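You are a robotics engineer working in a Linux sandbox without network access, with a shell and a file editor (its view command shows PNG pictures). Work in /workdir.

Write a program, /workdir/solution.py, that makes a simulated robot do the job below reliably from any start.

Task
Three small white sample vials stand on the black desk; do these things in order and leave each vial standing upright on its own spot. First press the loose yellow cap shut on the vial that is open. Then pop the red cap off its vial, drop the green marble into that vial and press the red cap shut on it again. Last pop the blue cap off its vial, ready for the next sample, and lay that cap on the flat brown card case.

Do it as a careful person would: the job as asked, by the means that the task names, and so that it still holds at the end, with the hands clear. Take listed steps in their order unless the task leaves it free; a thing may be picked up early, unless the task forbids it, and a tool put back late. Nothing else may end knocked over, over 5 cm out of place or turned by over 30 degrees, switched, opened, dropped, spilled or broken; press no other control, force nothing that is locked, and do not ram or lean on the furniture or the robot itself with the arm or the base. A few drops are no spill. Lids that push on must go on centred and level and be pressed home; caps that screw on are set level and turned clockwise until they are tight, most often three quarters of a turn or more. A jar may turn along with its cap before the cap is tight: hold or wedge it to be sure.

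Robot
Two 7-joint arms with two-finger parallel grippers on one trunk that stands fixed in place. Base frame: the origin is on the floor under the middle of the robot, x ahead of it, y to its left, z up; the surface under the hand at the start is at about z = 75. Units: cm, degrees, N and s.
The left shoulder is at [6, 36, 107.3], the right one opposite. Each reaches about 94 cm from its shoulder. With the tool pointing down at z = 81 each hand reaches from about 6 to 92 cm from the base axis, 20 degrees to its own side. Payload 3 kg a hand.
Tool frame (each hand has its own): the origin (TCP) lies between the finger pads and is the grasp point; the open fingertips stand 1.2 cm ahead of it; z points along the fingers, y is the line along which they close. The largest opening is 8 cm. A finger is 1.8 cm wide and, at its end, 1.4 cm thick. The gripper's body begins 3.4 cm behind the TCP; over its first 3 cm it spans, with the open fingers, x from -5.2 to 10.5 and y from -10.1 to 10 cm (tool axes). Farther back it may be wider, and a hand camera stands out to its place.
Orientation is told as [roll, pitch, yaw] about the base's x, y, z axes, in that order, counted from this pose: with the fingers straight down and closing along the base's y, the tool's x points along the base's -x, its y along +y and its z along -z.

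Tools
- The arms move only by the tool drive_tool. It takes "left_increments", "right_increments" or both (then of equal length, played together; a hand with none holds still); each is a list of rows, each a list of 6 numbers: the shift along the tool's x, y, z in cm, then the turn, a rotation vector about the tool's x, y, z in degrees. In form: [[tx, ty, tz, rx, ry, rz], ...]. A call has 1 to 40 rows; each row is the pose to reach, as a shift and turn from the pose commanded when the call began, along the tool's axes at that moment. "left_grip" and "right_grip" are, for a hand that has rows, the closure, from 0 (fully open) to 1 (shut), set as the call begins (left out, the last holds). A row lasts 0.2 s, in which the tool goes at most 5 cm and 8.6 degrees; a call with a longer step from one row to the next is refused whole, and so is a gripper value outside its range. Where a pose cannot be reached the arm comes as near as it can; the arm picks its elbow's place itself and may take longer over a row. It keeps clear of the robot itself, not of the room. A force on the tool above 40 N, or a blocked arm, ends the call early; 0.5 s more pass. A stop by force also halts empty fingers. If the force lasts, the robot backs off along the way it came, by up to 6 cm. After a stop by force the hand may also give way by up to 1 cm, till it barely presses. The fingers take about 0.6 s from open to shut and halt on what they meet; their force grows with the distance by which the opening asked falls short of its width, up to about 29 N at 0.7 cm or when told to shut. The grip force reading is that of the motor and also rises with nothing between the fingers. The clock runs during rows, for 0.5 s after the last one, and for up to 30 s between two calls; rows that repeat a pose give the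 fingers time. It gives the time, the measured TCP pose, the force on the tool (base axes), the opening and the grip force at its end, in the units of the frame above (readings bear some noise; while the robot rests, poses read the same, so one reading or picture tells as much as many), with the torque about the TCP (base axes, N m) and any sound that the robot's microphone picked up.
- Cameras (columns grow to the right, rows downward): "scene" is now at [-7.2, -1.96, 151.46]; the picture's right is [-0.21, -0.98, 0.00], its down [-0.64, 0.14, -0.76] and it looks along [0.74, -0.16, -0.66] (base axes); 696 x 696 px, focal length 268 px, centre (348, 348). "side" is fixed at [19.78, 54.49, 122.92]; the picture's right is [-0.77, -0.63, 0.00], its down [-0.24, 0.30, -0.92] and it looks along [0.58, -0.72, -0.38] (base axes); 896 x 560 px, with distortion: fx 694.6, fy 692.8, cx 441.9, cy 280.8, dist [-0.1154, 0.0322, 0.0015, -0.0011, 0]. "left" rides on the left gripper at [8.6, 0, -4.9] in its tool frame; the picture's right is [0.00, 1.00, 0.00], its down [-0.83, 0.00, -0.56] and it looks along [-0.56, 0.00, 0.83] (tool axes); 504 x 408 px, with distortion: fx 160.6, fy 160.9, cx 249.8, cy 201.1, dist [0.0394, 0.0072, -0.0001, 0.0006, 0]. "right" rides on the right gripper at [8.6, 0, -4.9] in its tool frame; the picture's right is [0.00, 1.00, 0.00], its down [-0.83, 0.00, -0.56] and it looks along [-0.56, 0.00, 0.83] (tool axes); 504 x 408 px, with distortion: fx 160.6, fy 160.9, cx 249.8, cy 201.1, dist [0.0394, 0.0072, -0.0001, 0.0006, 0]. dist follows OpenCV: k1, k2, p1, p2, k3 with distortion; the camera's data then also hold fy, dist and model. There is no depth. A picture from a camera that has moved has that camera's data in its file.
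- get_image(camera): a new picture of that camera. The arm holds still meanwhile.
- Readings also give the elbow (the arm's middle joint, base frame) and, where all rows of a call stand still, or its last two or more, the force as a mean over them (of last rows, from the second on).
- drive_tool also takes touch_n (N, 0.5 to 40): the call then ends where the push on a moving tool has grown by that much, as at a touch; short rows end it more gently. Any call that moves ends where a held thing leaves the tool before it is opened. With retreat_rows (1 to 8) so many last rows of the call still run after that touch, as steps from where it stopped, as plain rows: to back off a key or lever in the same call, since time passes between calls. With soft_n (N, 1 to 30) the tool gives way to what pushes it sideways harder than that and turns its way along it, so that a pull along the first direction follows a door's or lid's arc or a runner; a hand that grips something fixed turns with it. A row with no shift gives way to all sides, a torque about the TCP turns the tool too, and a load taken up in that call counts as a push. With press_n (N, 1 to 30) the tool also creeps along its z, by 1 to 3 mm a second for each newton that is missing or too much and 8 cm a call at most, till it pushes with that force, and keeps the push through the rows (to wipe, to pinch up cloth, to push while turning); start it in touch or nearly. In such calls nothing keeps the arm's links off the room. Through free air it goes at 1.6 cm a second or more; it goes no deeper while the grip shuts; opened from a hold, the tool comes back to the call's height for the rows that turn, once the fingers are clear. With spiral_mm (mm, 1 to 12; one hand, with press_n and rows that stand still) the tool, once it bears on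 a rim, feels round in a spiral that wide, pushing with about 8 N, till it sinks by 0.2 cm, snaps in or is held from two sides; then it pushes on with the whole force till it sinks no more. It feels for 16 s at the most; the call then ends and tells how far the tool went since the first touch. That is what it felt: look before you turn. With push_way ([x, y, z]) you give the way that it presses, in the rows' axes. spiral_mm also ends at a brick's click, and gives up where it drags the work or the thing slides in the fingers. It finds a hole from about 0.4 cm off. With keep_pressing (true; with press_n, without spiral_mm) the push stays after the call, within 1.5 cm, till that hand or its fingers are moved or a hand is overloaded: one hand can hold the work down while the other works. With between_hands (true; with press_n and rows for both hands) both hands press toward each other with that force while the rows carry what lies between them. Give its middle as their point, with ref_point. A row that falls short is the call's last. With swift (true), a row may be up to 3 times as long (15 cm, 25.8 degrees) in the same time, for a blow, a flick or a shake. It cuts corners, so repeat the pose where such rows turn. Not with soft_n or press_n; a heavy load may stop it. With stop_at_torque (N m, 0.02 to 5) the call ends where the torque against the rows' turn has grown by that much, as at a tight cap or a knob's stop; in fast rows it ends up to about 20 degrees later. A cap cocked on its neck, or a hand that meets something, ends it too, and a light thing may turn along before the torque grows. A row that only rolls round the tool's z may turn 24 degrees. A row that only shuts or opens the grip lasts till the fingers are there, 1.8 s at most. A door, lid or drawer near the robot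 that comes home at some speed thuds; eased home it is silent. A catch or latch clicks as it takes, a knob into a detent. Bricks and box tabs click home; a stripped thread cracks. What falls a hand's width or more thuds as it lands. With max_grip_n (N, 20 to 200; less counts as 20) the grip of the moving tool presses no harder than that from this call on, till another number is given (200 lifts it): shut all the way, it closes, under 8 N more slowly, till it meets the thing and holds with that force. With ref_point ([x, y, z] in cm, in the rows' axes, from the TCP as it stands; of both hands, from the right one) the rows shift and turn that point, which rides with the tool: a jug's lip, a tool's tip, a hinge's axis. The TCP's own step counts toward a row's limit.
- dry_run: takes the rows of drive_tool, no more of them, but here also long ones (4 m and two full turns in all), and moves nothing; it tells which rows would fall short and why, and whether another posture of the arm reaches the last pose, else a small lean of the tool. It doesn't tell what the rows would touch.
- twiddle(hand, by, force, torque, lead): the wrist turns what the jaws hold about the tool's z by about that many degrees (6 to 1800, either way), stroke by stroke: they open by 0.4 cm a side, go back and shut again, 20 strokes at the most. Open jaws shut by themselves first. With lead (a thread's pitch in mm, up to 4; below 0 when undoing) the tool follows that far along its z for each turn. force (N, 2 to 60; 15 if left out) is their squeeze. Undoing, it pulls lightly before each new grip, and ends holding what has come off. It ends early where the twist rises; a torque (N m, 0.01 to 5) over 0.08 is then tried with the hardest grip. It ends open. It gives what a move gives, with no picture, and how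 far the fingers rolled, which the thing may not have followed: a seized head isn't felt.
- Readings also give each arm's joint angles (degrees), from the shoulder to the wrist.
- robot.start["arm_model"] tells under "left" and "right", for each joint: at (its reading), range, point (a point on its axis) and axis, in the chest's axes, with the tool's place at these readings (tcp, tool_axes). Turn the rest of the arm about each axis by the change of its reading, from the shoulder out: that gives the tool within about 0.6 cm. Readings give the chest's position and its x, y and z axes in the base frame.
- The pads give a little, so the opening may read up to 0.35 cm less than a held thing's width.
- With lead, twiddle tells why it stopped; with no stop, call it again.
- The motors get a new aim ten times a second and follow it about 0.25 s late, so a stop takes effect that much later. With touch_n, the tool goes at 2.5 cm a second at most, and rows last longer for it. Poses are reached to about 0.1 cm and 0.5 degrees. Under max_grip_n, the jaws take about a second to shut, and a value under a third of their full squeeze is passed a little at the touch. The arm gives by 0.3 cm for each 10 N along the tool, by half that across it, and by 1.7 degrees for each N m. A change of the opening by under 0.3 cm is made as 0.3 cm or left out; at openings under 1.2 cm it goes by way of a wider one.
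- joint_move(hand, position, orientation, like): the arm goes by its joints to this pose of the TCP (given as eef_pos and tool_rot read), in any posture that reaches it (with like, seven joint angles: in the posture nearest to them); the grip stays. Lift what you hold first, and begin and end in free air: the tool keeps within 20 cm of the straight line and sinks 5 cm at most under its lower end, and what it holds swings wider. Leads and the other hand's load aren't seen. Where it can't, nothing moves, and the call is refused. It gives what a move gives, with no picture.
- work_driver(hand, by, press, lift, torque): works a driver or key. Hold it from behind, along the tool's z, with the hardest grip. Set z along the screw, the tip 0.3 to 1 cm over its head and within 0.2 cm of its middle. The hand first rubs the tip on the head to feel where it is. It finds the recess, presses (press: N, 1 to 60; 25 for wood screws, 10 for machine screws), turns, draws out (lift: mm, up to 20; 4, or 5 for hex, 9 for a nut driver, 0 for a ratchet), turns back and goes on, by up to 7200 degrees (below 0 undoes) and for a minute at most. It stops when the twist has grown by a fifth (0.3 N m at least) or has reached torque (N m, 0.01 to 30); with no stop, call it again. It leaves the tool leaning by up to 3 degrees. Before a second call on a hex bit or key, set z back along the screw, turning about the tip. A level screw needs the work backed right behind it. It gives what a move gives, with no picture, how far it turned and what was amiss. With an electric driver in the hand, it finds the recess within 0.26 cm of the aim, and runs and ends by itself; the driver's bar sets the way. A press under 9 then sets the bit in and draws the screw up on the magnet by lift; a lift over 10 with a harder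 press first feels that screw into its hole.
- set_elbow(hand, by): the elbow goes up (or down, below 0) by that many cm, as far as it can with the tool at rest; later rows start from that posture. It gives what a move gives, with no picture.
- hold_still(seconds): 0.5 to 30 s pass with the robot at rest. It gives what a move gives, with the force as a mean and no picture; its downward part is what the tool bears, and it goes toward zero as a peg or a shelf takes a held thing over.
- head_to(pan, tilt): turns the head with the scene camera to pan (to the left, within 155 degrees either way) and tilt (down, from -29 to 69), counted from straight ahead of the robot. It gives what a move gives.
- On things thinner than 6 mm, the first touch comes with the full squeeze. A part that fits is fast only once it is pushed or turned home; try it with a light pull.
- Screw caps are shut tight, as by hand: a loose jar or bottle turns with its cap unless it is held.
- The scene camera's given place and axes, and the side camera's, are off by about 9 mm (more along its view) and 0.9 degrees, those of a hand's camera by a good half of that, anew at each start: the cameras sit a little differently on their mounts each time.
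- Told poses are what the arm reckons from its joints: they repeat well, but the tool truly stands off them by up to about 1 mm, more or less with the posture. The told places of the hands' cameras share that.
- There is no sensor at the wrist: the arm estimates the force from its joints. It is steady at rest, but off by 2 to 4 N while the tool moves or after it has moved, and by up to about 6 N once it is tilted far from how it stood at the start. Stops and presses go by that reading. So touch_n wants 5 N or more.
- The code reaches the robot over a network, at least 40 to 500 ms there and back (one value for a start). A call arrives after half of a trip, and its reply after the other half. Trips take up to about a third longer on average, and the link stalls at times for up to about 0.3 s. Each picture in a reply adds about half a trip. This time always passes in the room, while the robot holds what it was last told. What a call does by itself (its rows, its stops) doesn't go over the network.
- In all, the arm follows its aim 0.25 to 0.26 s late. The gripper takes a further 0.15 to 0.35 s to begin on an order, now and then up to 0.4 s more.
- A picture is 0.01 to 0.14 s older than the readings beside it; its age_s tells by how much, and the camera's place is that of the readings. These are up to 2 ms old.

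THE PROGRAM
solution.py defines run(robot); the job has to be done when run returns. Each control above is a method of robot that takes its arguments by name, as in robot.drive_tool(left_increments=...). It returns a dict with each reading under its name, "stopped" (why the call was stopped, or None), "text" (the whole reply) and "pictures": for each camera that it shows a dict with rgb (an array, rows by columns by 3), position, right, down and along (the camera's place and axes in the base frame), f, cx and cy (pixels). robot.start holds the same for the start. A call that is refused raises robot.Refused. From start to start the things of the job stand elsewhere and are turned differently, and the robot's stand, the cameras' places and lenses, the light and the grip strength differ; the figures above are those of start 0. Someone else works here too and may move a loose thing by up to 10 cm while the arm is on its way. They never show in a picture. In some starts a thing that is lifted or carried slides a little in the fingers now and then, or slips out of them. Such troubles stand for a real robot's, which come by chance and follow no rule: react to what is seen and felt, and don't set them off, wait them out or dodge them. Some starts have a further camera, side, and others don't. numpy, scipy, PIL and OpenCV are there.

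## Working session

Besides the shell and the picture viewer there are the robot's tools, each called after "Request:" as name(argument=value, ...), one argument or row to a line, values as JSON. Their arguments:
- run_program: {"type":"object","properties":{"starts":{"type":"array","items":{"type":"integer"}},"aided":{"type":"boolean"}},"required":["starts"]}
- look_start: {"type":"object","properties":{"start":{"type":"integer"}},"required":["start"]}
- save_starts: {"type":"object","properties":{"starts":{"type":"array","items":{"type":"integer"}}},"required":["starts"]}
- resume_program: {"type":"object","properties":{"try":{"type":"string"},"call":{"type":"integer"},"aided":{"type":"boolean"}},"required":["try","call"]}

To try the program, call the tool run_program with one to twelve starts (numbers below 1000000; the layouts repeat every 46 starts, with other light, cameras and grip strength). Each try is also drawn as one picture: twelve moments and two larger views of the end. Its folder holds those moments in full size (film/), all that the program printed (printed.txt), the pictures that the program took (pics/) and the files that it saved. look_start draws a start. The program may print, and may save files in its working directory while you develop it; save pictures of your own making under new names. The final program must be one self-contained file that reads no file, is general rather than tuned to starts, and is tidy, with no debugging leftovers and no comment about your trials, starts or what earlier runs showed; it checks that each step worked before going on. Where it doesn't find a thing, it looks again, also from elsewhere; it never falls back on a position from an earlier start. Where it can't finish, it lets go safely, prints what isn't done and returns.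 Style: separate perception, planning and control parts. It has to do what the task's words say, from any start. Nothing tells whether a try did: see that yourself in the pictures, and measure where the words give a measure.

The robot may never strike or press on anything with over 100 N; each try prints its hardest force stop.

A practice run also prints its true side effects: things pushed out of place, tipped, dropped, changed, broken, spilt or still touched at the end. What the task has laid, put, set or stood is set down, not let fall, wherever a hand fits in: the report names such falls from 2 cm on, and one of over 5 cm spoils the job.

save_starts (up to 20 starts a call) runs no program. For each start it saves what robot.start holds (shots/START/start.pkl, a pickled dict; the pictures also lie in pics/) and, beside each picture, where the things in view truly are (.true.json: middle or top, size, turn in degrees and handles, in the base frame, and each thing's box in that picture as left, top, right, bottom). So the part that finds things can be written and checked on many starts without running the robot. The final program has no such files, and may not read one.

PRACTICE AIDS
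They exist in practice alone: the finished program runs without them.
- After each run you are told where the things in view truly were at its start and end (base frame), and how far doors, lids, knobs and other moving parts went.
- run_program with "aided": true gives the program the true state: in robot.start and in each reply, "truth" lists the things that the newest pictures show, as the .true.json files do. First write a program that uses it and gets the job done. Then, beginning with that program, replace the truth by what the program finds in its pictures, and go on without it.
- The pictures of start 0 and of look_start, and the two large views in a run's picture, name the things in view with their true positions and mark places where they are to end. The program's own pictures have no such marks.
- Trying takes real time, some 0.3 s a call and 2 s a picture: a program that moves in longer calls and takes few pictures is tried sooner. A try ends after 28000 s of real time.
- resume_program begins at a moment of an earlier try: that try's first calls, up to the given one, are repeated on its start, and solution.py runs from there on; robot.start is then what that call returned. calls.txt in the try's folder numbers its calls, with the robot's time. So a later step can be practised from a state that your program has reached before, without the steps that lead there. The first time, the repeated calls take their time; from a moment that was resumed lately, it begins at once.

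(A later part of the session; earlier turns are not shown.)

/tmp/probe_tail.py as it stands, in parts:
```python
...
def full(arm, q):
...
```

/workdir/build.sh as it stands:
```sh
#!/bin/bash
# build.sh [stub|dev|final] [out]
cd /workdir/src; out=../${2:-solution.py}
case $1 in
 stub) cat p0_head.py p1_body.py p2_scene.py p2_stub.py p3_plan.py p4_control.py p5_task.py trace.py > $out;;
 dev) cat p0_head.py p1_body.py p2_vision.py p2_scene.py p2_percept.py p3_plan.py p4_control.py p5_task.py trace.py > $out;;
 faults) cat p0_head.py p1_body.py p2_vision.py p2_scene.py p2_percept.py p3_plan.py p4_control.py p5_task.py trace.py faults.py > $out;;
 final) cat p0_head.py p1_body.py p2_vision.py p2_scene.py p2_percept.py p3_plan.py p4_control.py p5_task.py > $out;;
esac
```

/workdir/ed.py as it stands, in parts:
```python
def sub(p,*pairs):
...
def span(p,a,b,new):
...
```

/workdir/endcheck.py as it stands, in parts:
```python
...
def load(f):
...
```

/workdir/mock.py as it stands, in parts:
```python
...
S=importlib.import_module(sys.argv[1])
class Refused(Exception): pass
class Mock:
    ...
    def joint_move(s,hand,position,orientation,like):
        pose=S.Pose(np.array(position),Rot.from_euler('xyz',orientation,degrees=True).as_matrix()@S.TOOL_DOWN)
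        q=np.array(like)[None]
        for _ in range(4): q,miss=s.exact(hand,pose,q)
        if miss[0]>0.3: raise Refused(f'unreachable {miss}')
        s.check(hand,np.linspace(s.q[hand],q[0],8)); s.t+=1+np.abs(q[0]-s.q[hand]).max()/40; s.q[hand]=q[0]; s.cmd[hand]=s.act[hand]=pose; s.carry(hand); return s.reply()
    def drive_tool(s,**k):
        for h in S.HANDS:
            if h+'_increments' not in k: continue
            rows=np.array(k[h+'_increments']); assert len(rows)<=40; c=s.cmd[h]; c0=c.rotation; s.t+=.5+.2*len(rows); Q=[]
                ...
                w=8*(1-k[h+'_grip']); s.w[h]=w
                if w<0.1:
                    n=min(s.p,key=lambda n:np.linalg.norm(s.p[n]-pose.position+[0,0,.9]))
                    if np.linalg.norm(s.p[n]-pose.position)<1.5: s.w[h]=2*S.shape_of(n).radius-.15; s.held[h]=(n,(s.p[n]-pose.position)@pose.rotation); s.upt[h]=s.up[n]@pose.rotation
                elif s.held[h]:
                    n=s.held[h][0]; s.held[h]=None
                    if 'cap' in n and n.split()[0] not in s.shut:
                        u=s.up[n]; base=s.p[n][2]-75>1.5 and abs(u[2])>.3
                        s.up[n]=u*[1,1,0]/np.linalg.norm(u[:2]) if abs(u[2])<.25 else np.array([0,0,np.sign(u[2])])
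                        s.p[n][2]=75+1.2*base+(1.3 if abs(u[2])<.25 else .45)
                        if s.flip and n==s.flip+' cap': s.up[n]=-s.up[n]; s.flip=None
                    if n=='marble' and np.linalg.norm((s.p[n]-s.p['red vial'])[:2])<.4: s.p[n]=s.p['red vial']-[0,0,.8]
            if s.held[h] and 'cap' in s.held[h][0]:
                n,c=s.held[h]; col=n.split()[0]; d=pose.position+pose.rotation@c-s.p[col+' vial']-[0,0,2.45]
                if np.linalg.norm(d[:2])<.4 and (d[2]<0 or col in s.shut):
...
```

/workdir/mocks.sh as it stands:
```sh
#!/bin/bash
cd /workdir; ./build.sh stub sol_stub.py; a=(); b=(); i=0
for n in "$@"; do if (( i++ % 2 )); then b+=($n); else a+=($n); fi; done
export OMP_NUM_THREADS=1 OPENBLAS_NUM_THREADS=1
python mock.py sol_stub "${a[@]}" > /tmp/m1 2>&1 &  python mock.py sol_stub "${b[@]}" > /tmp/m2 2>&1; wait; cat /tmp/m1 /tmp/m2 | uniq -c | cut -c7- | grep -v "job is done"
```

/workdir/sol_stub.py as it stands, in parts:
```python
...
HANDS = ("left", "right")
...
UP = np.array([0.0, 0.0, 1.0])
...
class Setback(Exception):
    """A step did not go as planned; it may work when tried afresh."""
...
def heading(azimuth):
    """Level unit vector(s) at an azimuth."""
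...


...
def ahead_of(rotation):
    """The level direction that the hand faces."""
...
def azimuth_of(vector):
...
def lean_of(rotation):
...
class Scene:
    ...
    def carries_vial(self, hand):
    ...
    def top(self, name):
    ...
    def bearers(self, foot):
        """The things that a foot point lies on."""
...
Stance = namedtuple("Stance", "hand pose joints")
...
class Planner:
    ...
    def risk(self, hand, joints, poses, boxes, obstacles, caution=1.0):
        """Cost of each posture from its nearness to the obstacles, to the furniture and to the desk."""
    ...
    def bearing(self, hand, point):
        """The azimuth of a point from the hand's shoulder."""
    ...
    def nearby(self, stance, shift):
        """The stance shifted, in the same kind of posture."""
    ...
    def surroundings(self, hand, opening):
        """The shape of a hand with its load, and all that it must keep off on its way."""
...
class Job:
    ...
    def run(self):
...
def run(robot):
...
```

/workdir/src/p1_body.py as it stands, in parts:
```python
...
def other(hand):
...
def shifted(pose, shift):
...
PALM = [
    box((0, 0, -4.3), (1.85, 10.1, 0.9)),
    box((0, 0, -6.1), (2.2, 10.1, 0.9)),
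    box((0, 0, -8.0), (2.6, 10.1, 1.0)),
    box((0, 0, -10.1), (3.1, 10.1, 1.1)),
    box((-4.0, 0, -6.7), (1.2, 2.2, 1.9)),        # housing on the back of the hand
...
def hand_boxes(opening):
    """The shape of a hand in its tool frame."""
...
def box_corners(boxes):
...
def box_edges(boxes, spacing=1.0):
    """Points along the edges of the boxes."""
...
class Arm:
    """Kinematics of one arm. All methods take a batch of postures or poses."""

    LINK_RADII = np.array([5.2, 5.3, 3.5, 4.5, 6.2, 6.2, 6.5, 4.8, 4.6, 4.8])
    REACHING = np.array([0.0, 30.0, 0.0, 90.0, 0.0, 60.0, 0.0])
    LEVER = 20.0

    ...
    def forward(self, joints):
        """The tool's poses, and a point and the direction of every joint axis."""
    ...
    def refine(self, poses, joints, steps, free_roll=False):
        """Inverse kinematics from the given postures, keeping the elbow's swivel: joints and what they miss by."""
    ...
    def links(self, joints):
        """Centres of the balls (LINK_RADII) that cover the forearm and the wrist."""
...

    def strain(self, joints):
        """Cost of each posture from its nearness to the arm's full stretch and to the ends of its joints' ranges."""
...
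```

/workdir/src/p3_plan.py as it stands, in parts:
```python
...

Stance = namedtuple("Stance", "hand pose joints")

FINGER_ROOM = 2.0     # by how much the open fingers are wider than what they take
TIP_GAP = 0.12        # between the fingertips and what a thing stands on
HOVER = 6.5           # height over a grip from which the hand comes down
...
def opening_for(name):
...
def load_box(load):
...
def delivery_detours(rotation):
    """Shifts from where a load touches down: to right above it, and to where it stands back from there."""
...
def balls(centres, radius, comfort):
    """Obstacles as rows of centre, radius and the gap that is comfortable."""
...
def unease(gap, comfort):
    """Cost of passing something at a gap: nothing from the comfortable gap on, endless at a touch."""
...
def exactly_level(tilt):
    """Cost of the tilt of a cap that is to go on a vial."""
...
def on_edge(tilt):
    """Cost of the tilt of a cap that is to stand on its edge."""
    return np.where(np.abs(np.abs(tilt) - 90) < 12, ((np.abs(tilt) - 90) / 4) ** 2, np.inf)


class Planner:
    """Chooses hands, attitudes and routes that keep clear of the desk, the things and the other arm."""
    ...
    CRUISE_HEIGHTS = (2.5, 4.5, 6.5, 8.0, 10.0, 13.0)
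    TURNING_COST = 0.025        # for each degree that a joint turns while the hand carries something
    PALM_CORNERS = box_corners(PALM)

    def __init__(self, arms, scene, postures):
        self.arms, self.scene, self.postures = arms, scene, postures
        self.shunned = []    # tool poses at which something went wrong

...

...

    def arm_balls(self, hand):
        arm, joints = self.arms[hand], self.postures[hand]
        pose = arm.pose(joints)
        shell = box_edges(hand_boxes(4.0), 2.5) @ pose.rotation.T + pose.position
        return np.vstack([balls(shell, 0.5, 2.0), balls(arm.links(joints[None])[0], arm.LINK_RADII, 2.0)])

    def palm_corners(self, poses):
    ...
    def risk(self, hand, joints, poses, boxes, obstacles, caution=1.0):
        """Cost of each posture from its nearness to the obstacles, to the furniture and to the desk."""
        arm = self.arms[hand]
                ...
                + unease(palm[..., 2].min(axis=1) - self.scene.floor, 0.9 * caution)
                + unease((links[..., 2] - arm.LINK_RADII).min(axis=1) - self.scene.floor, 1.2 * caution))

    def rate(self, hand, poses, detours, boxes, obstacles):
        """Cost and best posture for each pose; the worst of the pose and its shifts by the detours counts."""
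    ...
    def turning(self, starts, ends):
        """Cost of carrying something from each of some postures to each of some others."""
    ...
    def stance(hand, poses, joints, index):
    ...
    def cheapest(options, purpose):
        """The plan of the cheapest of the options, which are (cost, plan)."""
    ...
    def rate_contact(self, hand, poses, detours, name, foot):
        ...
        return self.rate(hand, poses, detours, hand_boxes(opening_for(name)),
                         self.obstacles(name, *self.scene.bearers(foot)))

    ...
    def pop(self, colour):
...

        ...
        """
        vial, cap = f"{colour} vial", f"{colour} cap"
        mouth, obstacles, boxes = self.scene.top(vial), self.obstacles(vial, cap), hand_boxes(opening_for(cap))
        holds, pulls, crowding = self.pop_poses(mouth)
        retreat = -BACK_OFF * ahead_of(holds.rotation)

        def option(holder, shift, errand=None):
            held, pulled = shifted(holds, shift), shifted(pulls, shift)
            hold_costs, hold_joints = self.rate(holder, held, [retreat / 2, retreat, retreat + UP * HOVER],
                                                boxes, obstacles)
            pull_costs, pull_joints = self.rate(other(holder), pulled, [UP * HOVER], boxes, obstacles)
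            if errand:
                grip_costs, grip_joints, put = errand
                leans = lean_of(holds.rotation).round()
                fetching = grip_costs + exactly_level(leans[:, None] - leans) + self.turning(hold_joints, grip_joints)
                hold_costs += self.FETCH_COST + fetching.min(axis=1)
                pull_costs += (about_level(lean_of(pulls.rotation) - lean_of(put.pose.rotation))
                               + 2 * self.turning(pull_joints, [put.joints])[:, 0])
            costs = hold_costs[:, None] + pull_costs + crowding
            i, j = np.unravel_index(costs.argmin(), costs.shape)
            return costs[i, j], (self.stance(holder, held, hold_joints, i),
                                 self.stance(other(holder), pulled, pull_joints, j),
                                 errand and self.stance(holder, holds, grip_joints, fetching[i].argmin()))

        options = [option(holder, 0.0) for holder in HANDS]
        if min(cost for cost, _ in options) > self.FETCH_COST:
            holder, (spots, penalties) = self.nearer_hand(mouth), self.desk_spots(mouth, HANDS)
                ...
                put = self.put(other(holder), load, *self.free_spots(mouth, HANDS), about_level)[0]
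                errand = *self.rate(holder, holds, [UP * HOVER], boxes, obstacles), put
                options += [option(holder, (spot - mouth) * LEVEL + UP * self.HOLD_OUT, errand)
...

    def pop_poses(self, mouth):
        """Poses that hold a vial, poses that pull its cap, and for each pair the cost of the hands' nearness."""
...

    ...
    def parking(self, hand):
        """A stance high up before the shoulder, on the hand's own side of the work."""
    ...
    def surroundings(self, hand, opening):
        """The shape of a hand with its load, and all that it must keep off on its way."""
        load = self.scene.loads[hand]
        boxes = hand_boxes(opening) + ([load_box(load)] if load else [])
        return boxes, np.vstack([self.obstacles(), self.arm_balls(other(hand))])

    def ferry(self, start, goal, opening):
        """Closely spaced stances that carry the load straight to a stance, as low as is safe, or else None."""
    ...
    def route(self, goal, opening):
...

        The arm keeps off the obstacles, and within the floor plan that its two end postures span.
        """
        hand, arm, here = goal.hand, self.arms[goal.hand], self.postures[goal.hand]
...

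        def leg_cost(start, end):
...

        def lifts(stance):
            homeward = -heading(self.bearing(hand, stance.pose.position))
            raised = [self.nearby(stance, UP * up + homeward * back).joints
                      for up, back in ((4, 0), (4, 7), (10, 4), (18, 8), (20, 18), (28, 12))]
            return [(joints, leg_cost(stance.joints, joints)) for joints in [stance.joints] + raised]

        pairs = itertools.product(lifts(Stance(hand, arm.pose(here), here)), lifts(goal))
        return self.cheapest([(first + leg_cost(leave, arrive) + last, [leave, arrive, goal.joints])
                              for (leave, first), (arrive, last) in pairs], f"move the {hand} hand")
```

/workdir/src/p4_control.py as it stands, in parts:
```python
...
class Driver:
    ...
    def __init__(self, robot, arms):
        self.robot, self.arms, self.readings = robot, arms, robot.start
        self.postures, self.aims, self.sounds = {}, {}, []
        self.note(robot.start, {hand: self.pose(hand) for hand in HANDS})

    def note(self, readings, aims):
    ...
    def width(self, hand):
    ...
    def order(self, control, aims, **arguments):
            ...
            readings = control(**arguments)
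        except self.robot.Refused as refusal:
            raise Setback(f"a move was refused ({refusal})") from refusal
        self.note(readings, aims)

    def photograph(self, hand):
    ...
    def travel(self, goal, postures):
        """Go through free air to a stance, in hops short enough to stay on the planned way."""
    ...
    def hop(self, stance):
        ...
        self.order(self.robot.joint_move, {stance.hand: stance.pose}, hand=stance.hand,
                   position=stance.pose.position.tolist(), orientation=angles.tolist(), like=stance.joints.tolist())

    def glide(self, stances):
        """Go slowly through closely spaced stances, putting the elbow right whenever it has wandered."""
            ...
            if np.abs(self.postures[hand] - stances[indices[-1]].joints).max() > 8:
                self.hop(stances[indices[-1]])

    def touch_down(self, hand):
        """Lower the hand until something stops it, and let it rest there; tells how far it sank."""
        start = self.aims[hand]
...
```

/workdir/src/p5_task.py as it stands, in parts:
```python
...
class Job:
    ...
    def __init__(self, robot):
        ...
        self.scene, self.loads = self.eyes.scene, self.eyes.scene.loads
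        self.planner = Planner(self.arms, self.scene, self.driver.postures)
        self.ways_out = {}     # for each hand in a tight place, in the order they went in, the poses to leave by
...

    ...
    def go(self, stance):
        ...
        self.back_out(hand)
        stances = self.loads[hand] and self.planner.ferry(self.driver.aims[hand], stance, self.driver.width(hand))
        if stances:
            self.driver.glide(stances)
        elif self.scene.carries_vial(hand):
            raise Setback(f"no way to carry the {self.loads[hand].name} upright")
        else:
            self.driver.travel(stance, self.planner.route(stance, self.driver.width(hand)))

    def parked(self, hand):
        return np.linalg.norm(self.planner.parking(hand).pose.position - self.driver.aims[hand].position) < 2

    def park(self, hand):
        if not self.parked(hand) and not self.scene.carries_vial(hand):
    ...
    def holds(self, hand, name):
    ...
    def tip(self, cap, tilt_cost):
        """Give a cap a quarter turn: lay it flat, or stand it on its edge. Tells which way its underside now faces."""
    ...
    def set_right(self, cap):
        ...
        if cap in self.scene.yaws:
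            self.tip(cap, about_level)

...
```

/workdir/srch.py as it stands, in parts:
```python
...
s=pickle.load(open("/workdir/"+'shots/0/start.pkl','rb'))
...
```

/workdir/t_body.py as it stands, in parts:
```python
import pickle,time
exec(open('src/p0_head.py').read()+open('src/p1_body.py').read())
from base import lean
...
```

```bash
cd /workdir && cat ed.py && cp -r src src_bak7 && cat > /tmp/e.py <<'EOF'
from ed import sub, span
sub('src/p1_body.py',
("""    LINK_RADII = np.array([5.2, 5.3, 3.5, 4.5, 6.2, 6.2, 6.5, 4.8, 4.6, 4.8])
""","""    LINK_RADII = np.array([5.2, 5.3, 3.5, 4.5, 6.2, 6.2, 6.5, 4.8, 4.6, 4.8])
    BODY_RADII = np.append(LINK_RADII, np.full(9, 7.5))
"""),
("""    def strain(self, joints):""",
'''    def body(self, joints):
        """Centres of the balls (BODY_RADII) that cover the whole arm, from its column to its wrist."""
        _, points, axes = self.forward(joints)
        shoulder, elbow = points[:, 0], points[:, 3]
        upper = [shoulder - 20 * UP, shoulder - 10 * UP, shoulder + 6.5 * axes[:, 1], shoulder - 6.5 * axes[:, 1],
                 *np.linspace(shoulder, points[:, 2], 5)[1:4], elbow + 5.5 * axes[:, 3], elbow - 5.5 * axes[:, 3]]
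        return np.hstack([self.links(joints), np.stack(upper, axis=1)])

    def strain(self, joints):'''))
sub('src/p3_plan.py',
('''    return np.where(np.abs(np.abs(tilt) - 90) < 12, ((np.abs(tilt) - 90) / 4) ** 2, np.inf)
''','''    return np.where(np.abs(np.abs(tilt) - 83) < 7, ((np.abs(tilt) - 83) / 2) ** 2, np.inf)


def toppling(tilt):
    """Cost of the tilt of a cap that may topple as it is let go, so long as it comes to lie the right way."""
    return np.where(np.abs(tilt) < 46, (tilt / 20) ** 2, np.inf)
'''),
('''    """Cost of the tilt of a cap that is to stand on its edge."""''',
 '''    """Cost of the tilt of an upside-down cap that is to stand on its edge, which tapers."""'''),
("""    def __init__(self, arms, scene, postures):
        self.arms, self.scene, self.postures = arms, scene, postures
""","""    def __init__(self, arms, scene, postures, refused):
        self.arms, self.scene, self.postures, self.refused = arms, scene, postures, refused
"""),
("""    def arm_balls(self, hand):
        arm, joints = self.arms[hand], self.postures[hand]
        pose = arm.pose(joints)
        shell = box_edges(hand_boxes(4.0), 2.5) @ pose.rotation.T + pose.position
        return np.vstack([balls(shell, 0.5, 2.0), balls(arm.links(joints[None])[0], arm.LINK_RADII, 2.0)])
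""",'''    def arm_balls(self, hand, joints):
        return balls(self.arms[hand].body(joints[None])[0], Arm.BODY_RADII, 2.0)

    def hindrances(self, hand, *ignored):
        """What a hand must keep off at its work: the other arm, parked, and the things but the ignored ones."""
        return np.vstack([self.obstacles(*ignored), self.arm_balls(other(hand), self.parking(other(hand)).joints)])
'''),
('''        """Cost of each posture from its nearness to the obstacles, to the furniture and to the desk."""''',
 '''        """Cost of each posture from its nearness to the obstacles, the furniture, the desk and refused postures."""'''),
("""                + unease((links[..., 2] - arm.LINK_RADII).min(axis=1) - self.scene.floor, 1.2 * caution))
""","""                + unease((links[..., 2] - arm.LINK_RADII).min(axis=1) - self.scene.floor, 1.2 * caution)
                + sum(10 * (np.abs(joints - posture).max(axis=1) < 10) for posture in self.refused[hand]))
"""),
("""                         self.obstacles(name, *self.scene.bearers(foot)))""",
 """                         self.hindrances(hand, name, *self.scene.bearers(foot)))"""),
("""        mouth, obstacles, boxes = self.scene.top(vial), self.obstacles(vial, cap), hand_boxes(opening_for(cap))
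""","""        mouth, boxes = self.scene.top(vial), hand_boxes(opening_for(cap))
        obstacles = {hand: self.hindrances(hand, vial, cap) for hand in HANDS}
"""),
("""            held, pulled = shifted(holds, shift), shifted(pulls, shift)
            hold_costs, hold_joints = self.rate(holder, held, [retreat / 2, retreat, retreat + UP * HOVER],
                                                boxes, obstacles)
            pull_costs, pull_joints = self.rate(other(holder), pulled, [UP * HOVER], boxes, obstacles)
""","""            puller, held, pulled = other(holder), shifted(holds, shift), shifted(pulls, shift)
            hold_costs, hold_joints = self.rate(holder, held, [retreat / 2, retreat, retreat + UP * HOVER],
                                                boxes, obstacles[holder])
            pull_costs, pull_joints = self.rate(puller, pulled, [UP * HOVER], boxes, obstacles[puller])
"""),
("""            costs = hold_costs[:, None] + pull_costs + crowding
            i, j = np.unravel_index(costs.argmin(), costs.shape)
            return costs[i, j], (self.stance(holder, held, hold_joints, i),
                                 self.stance(other(holder), pulled, pull_joints, j),
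""","""            costs = hold_costs[:, None] + pull_costs + crowding
            holding = self.swept_body(holder, held, hold_joints, retreat + UP * HOVER * (not errand))
            pulling = self.swept_body(puller, pulled, pull_joints, UP * HOVER)
            for i, j in zip(*np.nonzero(np.isfinite(costs))):
                costs[i, j] += unease((cdist(holding[i], pulling[j]) - self.BALL_SPANS).min(), 3.0)
            i, j = np.unravel_index(costs.argmin(), costs.shape)
            return costs[i, j], (self.stance(holder, held, hold_joints, i), self.stance(puller, pulled, pull_joints, j),
"""),
("""errand = *self.rate(holder, holds, [UP * HOVER], boxes, obstacles), put""",
 """errand = *self.rate(holder, holds, [UP * HOVER], boxes, obstacles[holder]), put"""),
("""    def pop_poses(self, mouth):""",
'''    def swept_body(self, hand, poses, joints, detour):
        """Centres of the balls that cover the arm at each of the poses, then of those at its shift by the detour."""
        arm = self.arms[hand]
        return np.hstack([arm.body(joints), arm.body(arm.refine(shifted(poses, detour), joints, 8)[0])])

    def pop_poses(self, mouth):'''),
("""    PALM_CORNERS = box_corners(PALM)
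""","""    PALM_CORNERS = box_corners(PALM)
    BALL_SPANS = np.add.outer(*[np.tile(Arm.BODY_RADII, 2)] * 2)    # between the centres of two balls that touch
"""),
("""        load = self.scene.loads[hand]
        boxes = hand_boxes(opening) + ([load_box(load)] if load else [])
        return boxes, np.vstack([self.obstacles(), self.arm_balls(other(hand))])
""","""        load, joints = self.scene.loads[hand], self.postures[other(hand)]
        boxes, pose = hand_boxes(opening) + ([load_box(load)] if load else []), self.arms[other(hand)].pose(joints)
        shell = box_edges(hand_boxes(4.0), 2.5) @ pose.rotation.T + pose.position
        return boxes, np.vstack([self.obstacles(), self.arm_balls(other(hand), joints), balls(shell, 0.5, 2.0)])
"""))
sub('src/p4_control.py',
("""        self.postures, self.aims, self.sounds = {}, {}, []
""","""        self.postures, self.aims, self.sounds = {}, {}, []
        self.refused = {hand: [] for hand in HANDS}    # the postures to which the robot found no way
"""),
("""        except self.robot.Refused as refusal:
            raise""","""        except self.robot.Refused as refusal:
            if "like" in arguments:
                self.refused[arguments["hand"]].append(arguments["like"])
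            raise"""))
sub('src/p5_task.py',
("Planner(self.arms, self.scene, self.driver.postures)","Planner(self.arms, self.scene, self.driver.postures, self.driver.refused)"),
("            self.tip(cap, about_level)","            self.tip(cap, toppling)"))
sub('mock.py',
("""        if miss[0]>0.3: raise Refused(f'unreachable {miss}')
""","""        if miss[0]>0.3: raise Refused(f'unreachable {miss}')
        o=S.other(hand); R=np.r_[S.Arm.LINK_RADII,np.full(9,6.)]; g=min((S.cdist(b,s.arms[o].body(s.q[o][None])[0])-R[:,None]-R).min() for b in s.arms[hand].body(np.linspace(s.q[hand],q[0],8)))
        if g<s.worst.get('self',[99])[0]: s.worst['self']=(round(float(g),1),hand[0],int(s.t))
        if g<1: raise Refused(f'self {g:.1f}')
"""),
("s.up[n]=u*[1,1,0]/np.linalg.norm(u[:2]) if abs(u[2])<.25","s.up[n]=u*[1,1,0]/np.linalg.norm(u[:2])*.993-[0,0,.12] if abs(u[2])<.25"))
EOF
PYTHONPATH=. python /tmp/e.py && cat src/p2_stub.py; time ./mocks.sh 35 39
```

```text
def sub(p,*pairs):
    p='/workdir/'+p; s=open(p).read()
    for a,b in pairs:
        assert s.count(a)==1,(p,a,s.count(a))
        s=s.replace(a,b)
    open(p,'w').write(s)
def span(p,a,b,new):
    p='/workdir/'+p; s=open(p).read(); i=s.index(a); j=s.index(b,i) if b else len(s)
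    open(p,'w').write(s[:i]+new+s[j:])
class Eyes:
    """DEV: truth instead of pictures."""
    def __init__(self):
        self.scene, self.tablet, self.log = Scene(), None, []
        self.album = []; self.lids = None; self.lastp = {}

    def take(self, truth, skip=None):
        seen = set(); sc = self.scene; got = {}
        lids = [np.array(t['centre']) for t in truth if t['name'] == 'sample vial lid']
        vials = [np.array(t['centre']) for t in truth if t['name'] == 'sample vial']
        if not self.lastp:
            tab = [t for t in truth if t['name'] == 'tablet'][0]; self.A = turn([0, 0, tab['yaw'] + 121])
            vials.sort(key=lambda c: (c @ self.A)[1])
            for c, v in zip(('yellow', 'blue', 'red'), vials): self.lastp[c + ' vial'] = v
            for l in lids:
                c = 'yellow' if l[2] < 77 else min(('red', 'blue'), key=lambda c: np.linalg.norm(self.lastp[c + ' vial'] - l))
                self.lastp[c + ' cap'] = l
            assert len(self.lastp) == 6
        from scipy.optimize import linear_sum_assignment
        for kind, L in (('vial', vials), ('cap', lids)):
            if not L: continue
            C = np.array([[np.linalg.norm(self.lastp[f'{c} {kind}'] - l) ** .5 for c in COLOURS] for l in L])
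            for i, j in zip(*linear_sum_assignment(C)): got[f'{COLOURS[j]} {kind}'] = L[i]
        for t in truth:
            if t['name'] == 'marble': got['marble'] = np.array(t['centre'])
            if t['name'] == 'card case': got['card'] = np.array(t['centre']); sc.yaws['card'] = t['yaw']
            if t['name'] == 'tablet' and self.tablet is None: self.tablet = np.array(t['centre'])
        self.lastp.update(got)
        for n, c in got.items():
            if n in skip: continue
            sc.places[n] = c; seen.add(n)
            if 'cap' in n:
                u = [t['up'] for t in truth if np.allclose(t['centre'], c)][0]; sc.yaws.pop(n, None)
                if abs(u[2]) < .1: sc.yaws[n] = azimuth_of(u) % 180
        return seen, got

    def glance(self, pictures):
        self.held = {}
        self.take(pictures['truth'], ())

    def digest(self, hand, pose, r):
        load = self.scene.loads[hand]
        if load: self.lastp[load.name] = pose.position + pose.rotation @ load.centre
        if load and 'vial' in load.name and load.name.split()[0] in self.scene.shut: self.lastp[load.name.split()[0] + ' cap'] = self.lastp[load.name] + 2.45 * UP
        skip = [l.name for l in self.scene.loads.values() if l]
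        seen, got = self.take(r['truth'], skip + [n.split()[0] + ' cap' for n in skip if 'vial' in n and n.split()[0] in self.scene.shut])
        if load and load.name in got: self.scene.loads[hand] = load._replace(centre=(got[load.name] - pose.position) @ pose.rotation)
        return seen

    def map_card(self): pass

    def map_monitor(self):
        A = turn([0, 0, 133])
        self.scene.furniture = [Box(self.W(np.array([88.7, -21.6, 75 + 23.25]) + A @ [-.3, 0, 0]), np.array([3, 35, 23.25]), self.A @ A)]

    def W(self, p): return (p - [50.1, -26.8, 85.1]) @ self.A.T + self.tablet

    def map_tall_things(self):
        self.scene.tall = self.W(np.load('/workdir/v/tall.npy'))
1 --- 35 marble [62.7 70.  75.8] card [49.3 67.9 75.6]
1 pick l(-60,33); put l(-78,33); h7; put r(-7,48); pop l(-150,58) r(15,64) l(-145,58); h8; h8; put r(-7,51); h4; pick l(61,46); put l(91,46); h7; pick l(-109,24); put l(-137,24); h8; pop r(35,58) l(-130,64); put l(114,48); put l(114,48); h8
1 calls 247 robot time 333.1 cpu 82
1     {'self': (2.5, 'r', 119), 'tablet': (2.2, 'l', 'close_vial', 228), 'helmet': (9.6, 'l', 'open_vial/set_down', 321), 'monitor': (1.6, 'l', 'open_vial/set_down/go', 310)} []
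1     cap on card [-0.  -0.   1.1] vial tilt 0.0 shift 0.08
1 --- 39 marble [38.2 57.7 75.8] card [48.6 52.9 75.6]
0 Setback: no way to move the right hand.
1 Not done: drop the marble into the red cap's vial; press the red cap shut; pop the blue cap off; lay the blue cap on the card case; see that the vials stand upright.
1 pick l(-161,0); put l(-133,0); h2; put r(-5,48); pop l(-90,52) r(85,70) l(-35,52); h4; h4; put r(-5,51); NOFERRY; pick l(148,24); pick l(148,24); pick l(148,24); pick l(148,24); pick l(148,24); pick l(148,24); pick l(148,24); pick l(148,24); pick l(148,24)
1 calls 154 robot time 190.8 cpu 91
1     {'self': (2.2, 'r', 30), 'tablet': (2.6, 'l', 'close_vial', 86), 'helmet': (5.2, 'l', 'open_vial/park/go', 160), 'monitor': (6.5, 'l', 'close_vial/go', 68)} []
1     cap on card [ -0.6 -15.6   3.9] vial tilt 0.0 shift 0.08
real	1m34.236s
user	2m43.317s
sys	0m10.946s
```

```bash
cd /workdir && cat > /tmp/dbg.py <<'EOF'
import sys, pickle, os, numpy as np
sys.argv=['mock.py','sol_stub']; sys.path.insert(0,'/workdir')
import mock; S=mock.S
m=mock.Mock(39); os.makedirs('/tmp/mk',exist_ok=True); os.chdir('/tmp/mk')
route=S.Planner.route
def r2(pl,goal,opening):
    try: return route(pl,goal,opening)
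    except S.Setback:
        pickle.dump((pl,goal,opening),open('/tmp/route.pkl','wb')); raise SystemExit
S.Planner.route=r2
S.run(m)
EOF
OMP_NUM_THREADS=1 python /tmp/dbg.py; cat > /tmp/dbg2.py <<'EOF'
import sys,pickle,numpy as np
sys.path.insert(0,'/workdir'); np.set_printoptions(suppress=True,precision=1,linewidth=200)
from sol_stub import *
import sol_stub as S
pl,goal,opening=pickle.load(open('/tmp/route.pkl','rb')); h=goal.hand; arm=pl.arms[h]; here=pl.postures[h]; pose=arm.pose(here)
print(here,pose.position,azimuth_of(ahead_of(pose.rotation)),lean_of(pose.rotation),goal.joints,pl.postures['left'])
boxes,obst=pl.surroundings(h,opening); st=Stance(h,pose,here); b=pl.bearing(h,pose.position)
def leg(a,c):
    n=int(np.ceil(np.abs(a-c).max()/3)); J=a+np.outer(np.arange(.5,n)/n,c-a); return pl.risk(h,J,arm.forward(J)[0],boxes,obst,1.6)
for up,back,side in ((4,0,0),(4,7,0),(10,4,0),(18,8,0),(20,18,0),(28,12,0),(10,0,0),(10,0,5),(18,0,8),(18,4,8),(25,4,12),(28,12,12)):
    s=pl.nearby(st,UP*up-heading(b)*back+heading(b-90)*side); print(up,back,side,s.joints,'%.0f'%leg(here,s.joints).sum(),leg(s.joints,goal.joints))
EOF
python /tmp/dbg2.py
```

```text
[ 71.2  49.3   1.3  91.9 -71.7  54.1 -49.3] [37.3 26.4 79.4] -5.462965343252283 51.0000000000103 [  7.3 -30.8   0.2 145.7   0.1  65.1 -49.3] [-30.7 -30.8  -0.9 145.7  -0.5  65.1  12.7]
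4 0 0 [ 71.1  44.5   1.6  94.3 -70.1  55.2 -52. ] 10 [ 17.5   4.6 109.3   inf   inf   inf   inf   inf   inf   inf  30.4   1.3   0.1   0.    0.    0.    0.    0.    0.    0.    0.    0.    0.    0.    0.    0. ]
4 7 0 [ 72.   35.3   1.3 110.2 -73.9  53.2 -44. ] 24 [ 3.8  0.4  7.2  inf  inf  inf  inf  inf  inf  inf 16.2  1.2  0.   0.   0.   0.   0.   0.   0.   0.   0.   0.   0.   0.   0. ]
10 4 0 [ 71.4  32.1   1.9 106.1 -69.1  55.8 -52.5] inf [  inf   2.8   3.1  93.2   inf   inf   inf 500.6  23.6   2.5   0.    0.    0.    0.    0.    0.    0.    0.    0.    0.    0.    0.    0.    0. ]
18 8 0 [ 71.8  18.2   2.6 115.6 -65.7  58.1 -57. ] inf [3.  0.  0.  0.  0.2 0.2 0.1 0.  0.  0.  0.  0.  0.  0.  0.  0.  0.  0.  0.  0.  0.  0. ]
20 18 0 [ 73.4   1.8   3.  134.7 -65.4  57.9 -53.6] inf [0. 0. 0. 0. 0. 0. 0. 0. 0. 0. 0. 0. 0. 0. 0. 0. 0. 0. 0. 0. 0. 0. 0.]
28 12 0 [ 72.6   3.6   3.3 121.2 -59.8  63.  -65.7] inf [0. 0. 0. 0. 0. 0. 0. 0. 0. 0. 0. 0. 0. 0. 0. 0. 0. 0. 0. 0. 0. 0.]
10 0 0 [ 71.   37.8   2.1  96.8 -67.3  57.  -56.6] inf [ inf  0.6  6.5  inf  inf  inf  inf 35.7  3.8  0.5  0.   0.   0.   0.   0.   0.   0.   0.   0.   0.   0.   0.   0. ]
10 0 5 [ 66.8  36.8   1.2  98.6 -69.9  53.2 -57.4] 8 [ 23.    inf   inf   inf   inf   inf   inf 162.2   3.4   0.2   0.    0.    0.    0.    0.    0.    0.    0.    0.    0.    0.    0.    0.    0. ]
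18 0 8 [ 64.2  28.7   1.4 100.4 -66.6  53.9 -65.5] 20 [ 5.5 25.  45.   7.4  2.1  0.7  0.1  0.   0.   0.   0.   0.   0.   0.   0.   0.   0.   0.   0.   0.   0.   0.   0. ]
18 4 8 [ 64.3  22.6   1.1 109.6 -68.6  52.5 -62.1] 25 [ 1.3  6.4 14.1  5.5  2.4  0.9  0.1  0.   0.   0.   0.   0.   0.   0.   0.   0.   0.   0.   0.   0.   0.   0.   0. ]
25 4 12 [ 60.8  16.5   0.8 109.1 -65.1  52.3 -71.2] 26 [0. 0. 0. 0. 0. 0. 0. 0. 0. 0. 0. 0. 0. 0. 0. 0. 0. 0. 0. 0. 0. 0.]
28 12 12 [ 61.3   1.6  -0.1 124.7 -65.5  51.7 -70.8] 52 [0. 0. 0. 0. 0. 0. 0. 0. 0. 0. 0. 0. 0. 0. 0. 0. 0. 0. 0. 0. 0. 0.]
```

```bash
cd /workdir && cat > /tmp/e.py <<'EOF'
from ed import sub, span
span('src/p3_plan.py', "        def lifts(stance):", None,
'''        def lifts(stance):
            bearing = self.bearing(hand, stance.pose.position)
            ways = np.array([UP, -heading(bearing), heading(bearing - 90 * arm.inward)])
            postures = [stance.joints] + [self.nearby(stance, lift @ ways).joints for lift in self.LIFTS]
            return [(joints, leg_cost(stance.joints, joints)) for joints in postures]

        options = [(np.inf, None)]
        for (leave, first), (arrive, last) in itertools.product(lifts(Stance(hand, arm.pose(here), here)), lifts(goal)):
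            if first + last < min(cost for cost, _ in options):
                options.append((first + leg_cost(leave, arrive) + last, [leave, arrive, goal.joints]))
        return self.cheapest(options, f"move the {hand} hand")
''')
sub('src/p3_plan.py',
("""    TURNING_COST = 0.025 ""","""    LIFTS = np.array([(4, 0, 0), (4, 7, 0), (10, 4, 0), (18, 8, 0), (20, 18, 0), (28, 12, 0),
                      (10, 0, 5), (18, 4, 8), (25, 4, 12)])    # up, toward the shoulder and to the arm's own side
    TURNING_COST = 0.025 """))
EOF
PYTHONPATH=. python /tmp/e.py && time ./mocks.sh 39 135:54.4:11.5:0 139:49.4:6.5:0 140:49.4:6.5:0
```

```text
1 --- 39 marble [38.2 57.7 75.8] card [48.6 52.9 75.6]
1 Setback: no way to carry the blue vial upright.
0 Setback: no way to move the right hand.
1 Not done: lay the blue cap on the card case; see that the vials stand upright.
1 pick l(-161,0); put l(-133,0); h2; put r(-5,48); pop l(-90,52) r(85,70) l(-35,52); h4; h4; put r(-5,51); NOFERRY; pick l(148,24); put l(124,24); h7; pick l(-106,24); put l(-44,24); h8; put r(-3,42); pop l(-95,58) r(90,64) l(40,58); NOFERRY; h4; put r(-3,42); pop l(-95,52) r(90,70) l(-65,52); h8; h8; put r(46,51); NOFERRY; pick l(37,12); pick l(37,12); pick l(37,12); pick l(37,12); pick l(37,12); pick l(37,12); pick l(37,12); pick l(37,12); pick l(37,12)
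1 calls 282 robot time 360.3 cpu 165
1     {'self': (1.9, 'r', 349), 'tablet': (1.7, 'r', 'open_vial/set_down', 357), 'helmet': (5.2, 'l', 'open_vial/park/go', 160), 'monitor': (6.5, 'l', 'close_vial/go', 68)} []
1     cap on card [  0.1 -21.9  -0.1] vial tilt 0.0 shift 0.08
1 --- 139:49.4:6.5:0 marble [51.4 26.6 75.8] card [47.3 62.3 75.6]
2 Setback: no way to carry the blue vial upright.
1 pick l(-161,0); put l(-133,0); h2; put r(-5,48); pop l(-100,52) r(85,70) l(-120,52); h4; h4; put r(-5,51); NOFERRY; pick l(102,-12); put l(148,0); h6; pick l(-106,24); put l(-164,24); h8; put r(-41,39); pop l(-100,58) r(85,64) l(40,58); NOFERRY; h4; put r(-41,39); pop l(-100,58) r(85,64) l(40,58); NOFERRY; h4; put r(-41,39); pop l(-100,52) r(85,70) l(-65,52); h8; h8; put r(-41,42); NOFERRY; pick l(-104,12); put l(-165,12); h6
1 calls 334 robot time 435.0 cpu 149
1     {'self': (1.9, 'r', 33), 'tablet': (2.3, 'l', 'drop_marble/go', 196), 'helmet': (4.7, 'l', 'lay_on_card/set_down', 423), 'monitor': (6.5, 'l', 'close_vial/go', 69)} []
1     cap on card [ 1.6 -0.   1.1] vial tilt 0.0 shift 0.08
1 --- 135:54.4:11.5:0 marble [52.8 54.9 75.8] card [61.3 60.  75.6]
1 pick l(-60,33); put l(-78,33); h7; put r(-7,48); pop l(-155,52) r(15,70) l(-150,52); h8; h6; put r(-7,51); h4; pick l(100,39); put l(115,42); h5; pick l(-109,24); put l(151,24); h8; pop r(35,58) l(-130,64); put l(89,51); put l(89,51); h6
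1 calls 241 robot time 326.1 cpu 82
1     {'self': (2.9, 'r', 253), 'tablet': (2.2, 'l', 'close_vial', 210), 'helmet': (10.6, 'l', 'open_vial', 144), 'monitor': (2.2, 'l', 'open_vial/go', 137)} []
1     cap on card [0.  0.  1.1] vial tilt 0.0 shift 0.08
1 --- 140:49.4:6.5:0 marble [50.3 37.3 75.8] card [53.6 52.1 75.6]
0 Setback: no way to carry the red vial upright.
1 Not done: drop the marble into the red cap's vial; press the red cap shut; pop the blue cap off; lay the blue cap on the card case; see that the vials stand upright.
1 pick l(-173,12); put l(-145,12); h4; put r(-5,48); pop l(-150,52) r(15,70) l(115,52); h6; NOFERRY; NOFERRY; NOFERRY; NOFERRY; NOFERRY; NOFERRY; NOFERRY; NOFERRY; NOFERRY; NOFERRY; NOFERRY; NOFERRY; NOFERRY; NOFERRY; NOFERRY; NOFERRY; NOFERRY; NOFERRY; NOFERRY; NOFERRY; NOFERRY; NOFERRY; NOFERRY; NOFERRY; NOFERRY; NOFERRY; NOFERRY; NOFERRY; NOFERRY; NOFERRY; NOFERRY; NOFERRY; NOFERRY; NOFERRY; NOFERRY; NOFERRY; NOFERRY; NOFERRY; NOFERRY; NOFERRY; NOFERRY
1 calls 113 robot time 155.9 cpu 37
1     {'self': (2.1, 'r', 127), 'tablet': (2.9, 'l', 'close_vial', 98), 'helmet': (19.1, 'l', 'open_vial/go', 119), 'monitor': (0.3, 'l', 'open_vial/go', 119)} []
1     cap on card [-2.2 17.7  3.9] vial tilt 0.0 shift 11.25
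real	5m19.760s
user	6m53.388s
sys	0m21.357s
```

```bash
cd /workdir
cat > /tmp/e.py <<'EOF'
from ed import sub, span
span('src/p3_plan.py', "        def lifts(stance):", None,
'''        def lifts(stance):
            bearing = self.bearing(hand, stance.pose.position)
            ways = np.array([UP, -heading(bearing), heading(bearing - 90 * arm.inward)])
            postures = [stance.joints] + [self.nearby(stance, lift @ ways).joints for lift in self.LIFTS]
            return [([joints], leg_cost(stance.joints, joints)) for joints in postures]

        def cheapest_way(exits):
            options = [(np.inf, None)]
            for (leave, first), (arrive, last) in itertools.product(exits, entries):
                if first + last < min(cost for cost, _ in options):
                    options.append((first + leg_cost(leave[-1], arrive[0]) + last, leave + arrive + [goal.joints]))
            return self.cheapest(options, f"move the {hand} hand")

        entries = lifts(goal)
        with suppress(Setback):
            return cheapest_way(lifts(Stance(hand, arm.pose(here), here)))
        trail = [here] + self.history.trails[hand][:-16:-1]
        costs = np.cumsum([leg_cost(start, end) for start, end in zip(trail, trail[1:])])
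        return cheapest_way([(trail[1:count + 2], cost) for count, cost in enumerate(costs)])
''')
sub('src/p3_plan.py',
("""        The arm keeps off the obstacles, and within the floor plan that its two end postures span.
""","""        The arm keeps off the obstacles, and within the floor plan that its two end postures span. Where it cannot
        just be lifted out of its place, it goes back the way it came.
"""),
("""    def __init__(self, arms, scene, postures, refused):
        self.arms, self.scene, self.postures, self.refused = arms, scene, postures, refused
""","""    def __init__(self, arms, scene, history):
        self.arms, self.scene, self.history, self.postures = arms, scene, history, history.postures
"""),
("for posture in self.refused[hand])","for posture in self.history.refused[hand])"),
("""                fetching = grip_costs + exactly_level(leans[:, None] - leans) + self.turning(hold_joints, grip_joints)
""","""                turning = self.turning(hold_joints, grip_joints)
                fetching = grip_costs + exactly_level(leans[:, None] - leans) + turning + turning ** 3
"""),
("""errand = *self.rate(holder, holds, [UP * HOVER], boxes, obstacles[holder]), put""",
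 """detours = [UP * HOVER] + delivery_detours(holds.rotation)
                errand = *self.rate(holder, holds, detours, boxes, obstacles[holder]), put"""),
("""Stance = namedtuple("Stance", "hand pose joints")
""","""Stance = namedtuple("Stance", "hand pose joints")
History = namedtuple("History", "postures trails refused")   # each arm's posture, those it passed, those it could not
"""))
sub('src/p4_control.py',
("""        self.refused = {hand: [] for hand in HANDS}    # the postures to which the robot found no way
""","""        self.history = History(self.postures, {hand: [] for hand in HANDS}, {hand: [] for hand in HANDS})
"""),
("""self.refused[arguments["hand"]]""","""self.history.refused[arguments["hand"]]"""),
("""orientation=angles.tolist(), like=stance.joints.tolist())
""","""orientation=angles.tolist(), like=stance.joints.tolist())
        self.history.trails[stance.hand].append(stance.joints)
"""),
("""                self.hop(stances[indices[-1]])
""","""                self.hop(stances[indices[-1]])
            else:
                self.history.trails[hand].append(self.postures[hand])
"""))
sub('src/p5_task.py',
("self.driver.postures, self.driver.refused)","self.driver.history)"),
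("""        stances = self.loads[hand] and self.planner.ferry(self.driver.aims[hand], stance, self.driver.width(hand))
        if stances:
            self.driver.glide(stances)
        elif self.scene.carries_vial(hand):
            raise Setback(f"no way to carry the {self.loads[hand].name} upright")
        else:
            self.driver.travel(stance, self.planner.route(stance, self.driver.width(hand)))
""","""        stances = self.loads[hand] and self.planner.ferry(self.driver.aims[hand], stance, self.driver.width(hand))
        try:
            if stances:
                self.driver.glide(stances)
            elif self.scene.carries_vial(hand):
                raise Setback(f"no way to carry the {self.loads[hand].name} upright")
            else:
                self.driver.travel(stance, self.planner.route(stance, self.driver.width(hand)))
        except Setback:
            self.planner.shunned.append(stance.pose)
            raise
"""))
EOF
PYTHONPATH=. python /tmp/e.py && time ./mocks.sh 39 139:49.4:6.5:0 140:49.4:6.5:0 141:49.4:6.5:0
```

```text
1 --- 39 marble [38.2 57.7 75.8] card [48.6 52.9 75.6]
1 pick l(-161,0); put l(-133,0); h2; put r(-5,48); pop l(-90,52) r(85,70) l(-105,52); h4; h4; put r(-5,51); NOFERRY; pick l(148,24); put l(124,24); h7; pick l(-106,24); put l(-44,24); h8; put r(-3,42); pop l(-90,52) r(90,70) l(-65,52); h8; h8; put r(46,51); NOFERRY; pick l(37,12); put l(52,12); h6
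1 calls 287 robot time 374.1 cpu 104
1     {'self': (1.9, 'r', 307), 'tablet': (1.7, 'r', 'open_vial/set_down', 314), 'helmet': (5.1, 'l', 'open_vial/park/go', 152), 'monitor': (6.5, 'l', 'close_vial/go', 68)} []
1     cap on card [-0.   0.   1.1] vial tilt 0.0 shift 0.08
1 --- 140:49.4:6.5:0 marble [50.3 37.3 75.8] card [53.6 52.1 75.6]
1 pick l(-173,12); put l(-145,12); h4; put r(-5,48); pop l(-150,52) r(15,70) l(-145,52); h4; h4; put r(-5,51); h6; pick l(-172,24); put l(136,33); h5; pick l(-106,24); put l(136,24); h8; put r(-41,39); pop l(-90,52) r(85,70) l(-65,52); h8; h8; put r(-41,42); NOFERRY; pick l(-44,39); put l(13,33); h5
1 calls 291 robot time 383.0 cpu 109
1     {'self': (2.5, 'r', 162), 'tablet': (2.8, 'r', 'open_vial', 277), 'helmet': (10.1, 'l', 'open_vial', 148), 'monitor': (1.5, 'l', 'open_vial/go', 113)} []
1     cap on card [0.  0.  1.1] vial tilt 0.0 shift 0.08
1 --- 139:49.4:6.5:0 marble [51.4 26.6 75.8] card [47.3 62.3 75.6]
1 pick l(-161,0); put l(-133,0); h2; put r(-5,48); pop l(-100,58) r(85,64) l(-110,58); h4; h4; put r(-5,51); NOFERRY; pick l(102,-12); put l(148,0); h6; pick l(-106,24); put l(-164,24); h8; put r(-41,39); pop l(-100,52) r(85,70) l(-65,52); h8; h8; put r(-41,42); NOFERRY; pick l(-104,12); put l(-165,12); h6
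1 calls 292 robot time 389.1 cpu 110
1     {'self': (1.9, 'r', 33), 'tablet': (2.3, 'l', 'drop_marble/go', 197), 'helmet': (4.4, 'l', 'open_vial/go', 147), 'monitor': (6.5, 'l', 'close_vial/go', 69)} []
1     cap on card [ 1.5 -0.   1.1] vial tilt 0.0 shift 0.08
1 --- 141:49.4:6.5:0 marble [50.8 56.5 75.8] card [55.8 48.2 75.6]
1 pick l(-53,39); put l(-73,39); h7; put r(9,48); pop l(-145,58) r(15,64) l(-155,58); h4; h4; put r(-5,51); h6; pick l(79,33); put l(100,33); h7; pick l(-106,24); put l(148,24); h8; put r(-41,39); pop l(-115,52) r(75,70) l(-110,52); h6; h6; put r(-41,42); NOFERRY; pick l(-44,39); put l(-4,39); h5
1 calls 293 robot time 386.4 cpu 104
1     {'self': (1.9, 'r', 39), 'tablet': (2.0, 'l', 'close_vial/go', 220), 'helmet': (11.0, 'l', 'open_vial', 153), 'monitor': (1.6, 'l', 'open_vial/go', 119)} []
1     cap on card [-0.   0.   1.1] vial tilt 0.0 shift 0.08
real	3m39.484s
user	6m45.485s
sys	0m23.593s
```

```bash
cd /workdir && ./build.sh faults && python -c "import solution"
```

```text
(no output)
```

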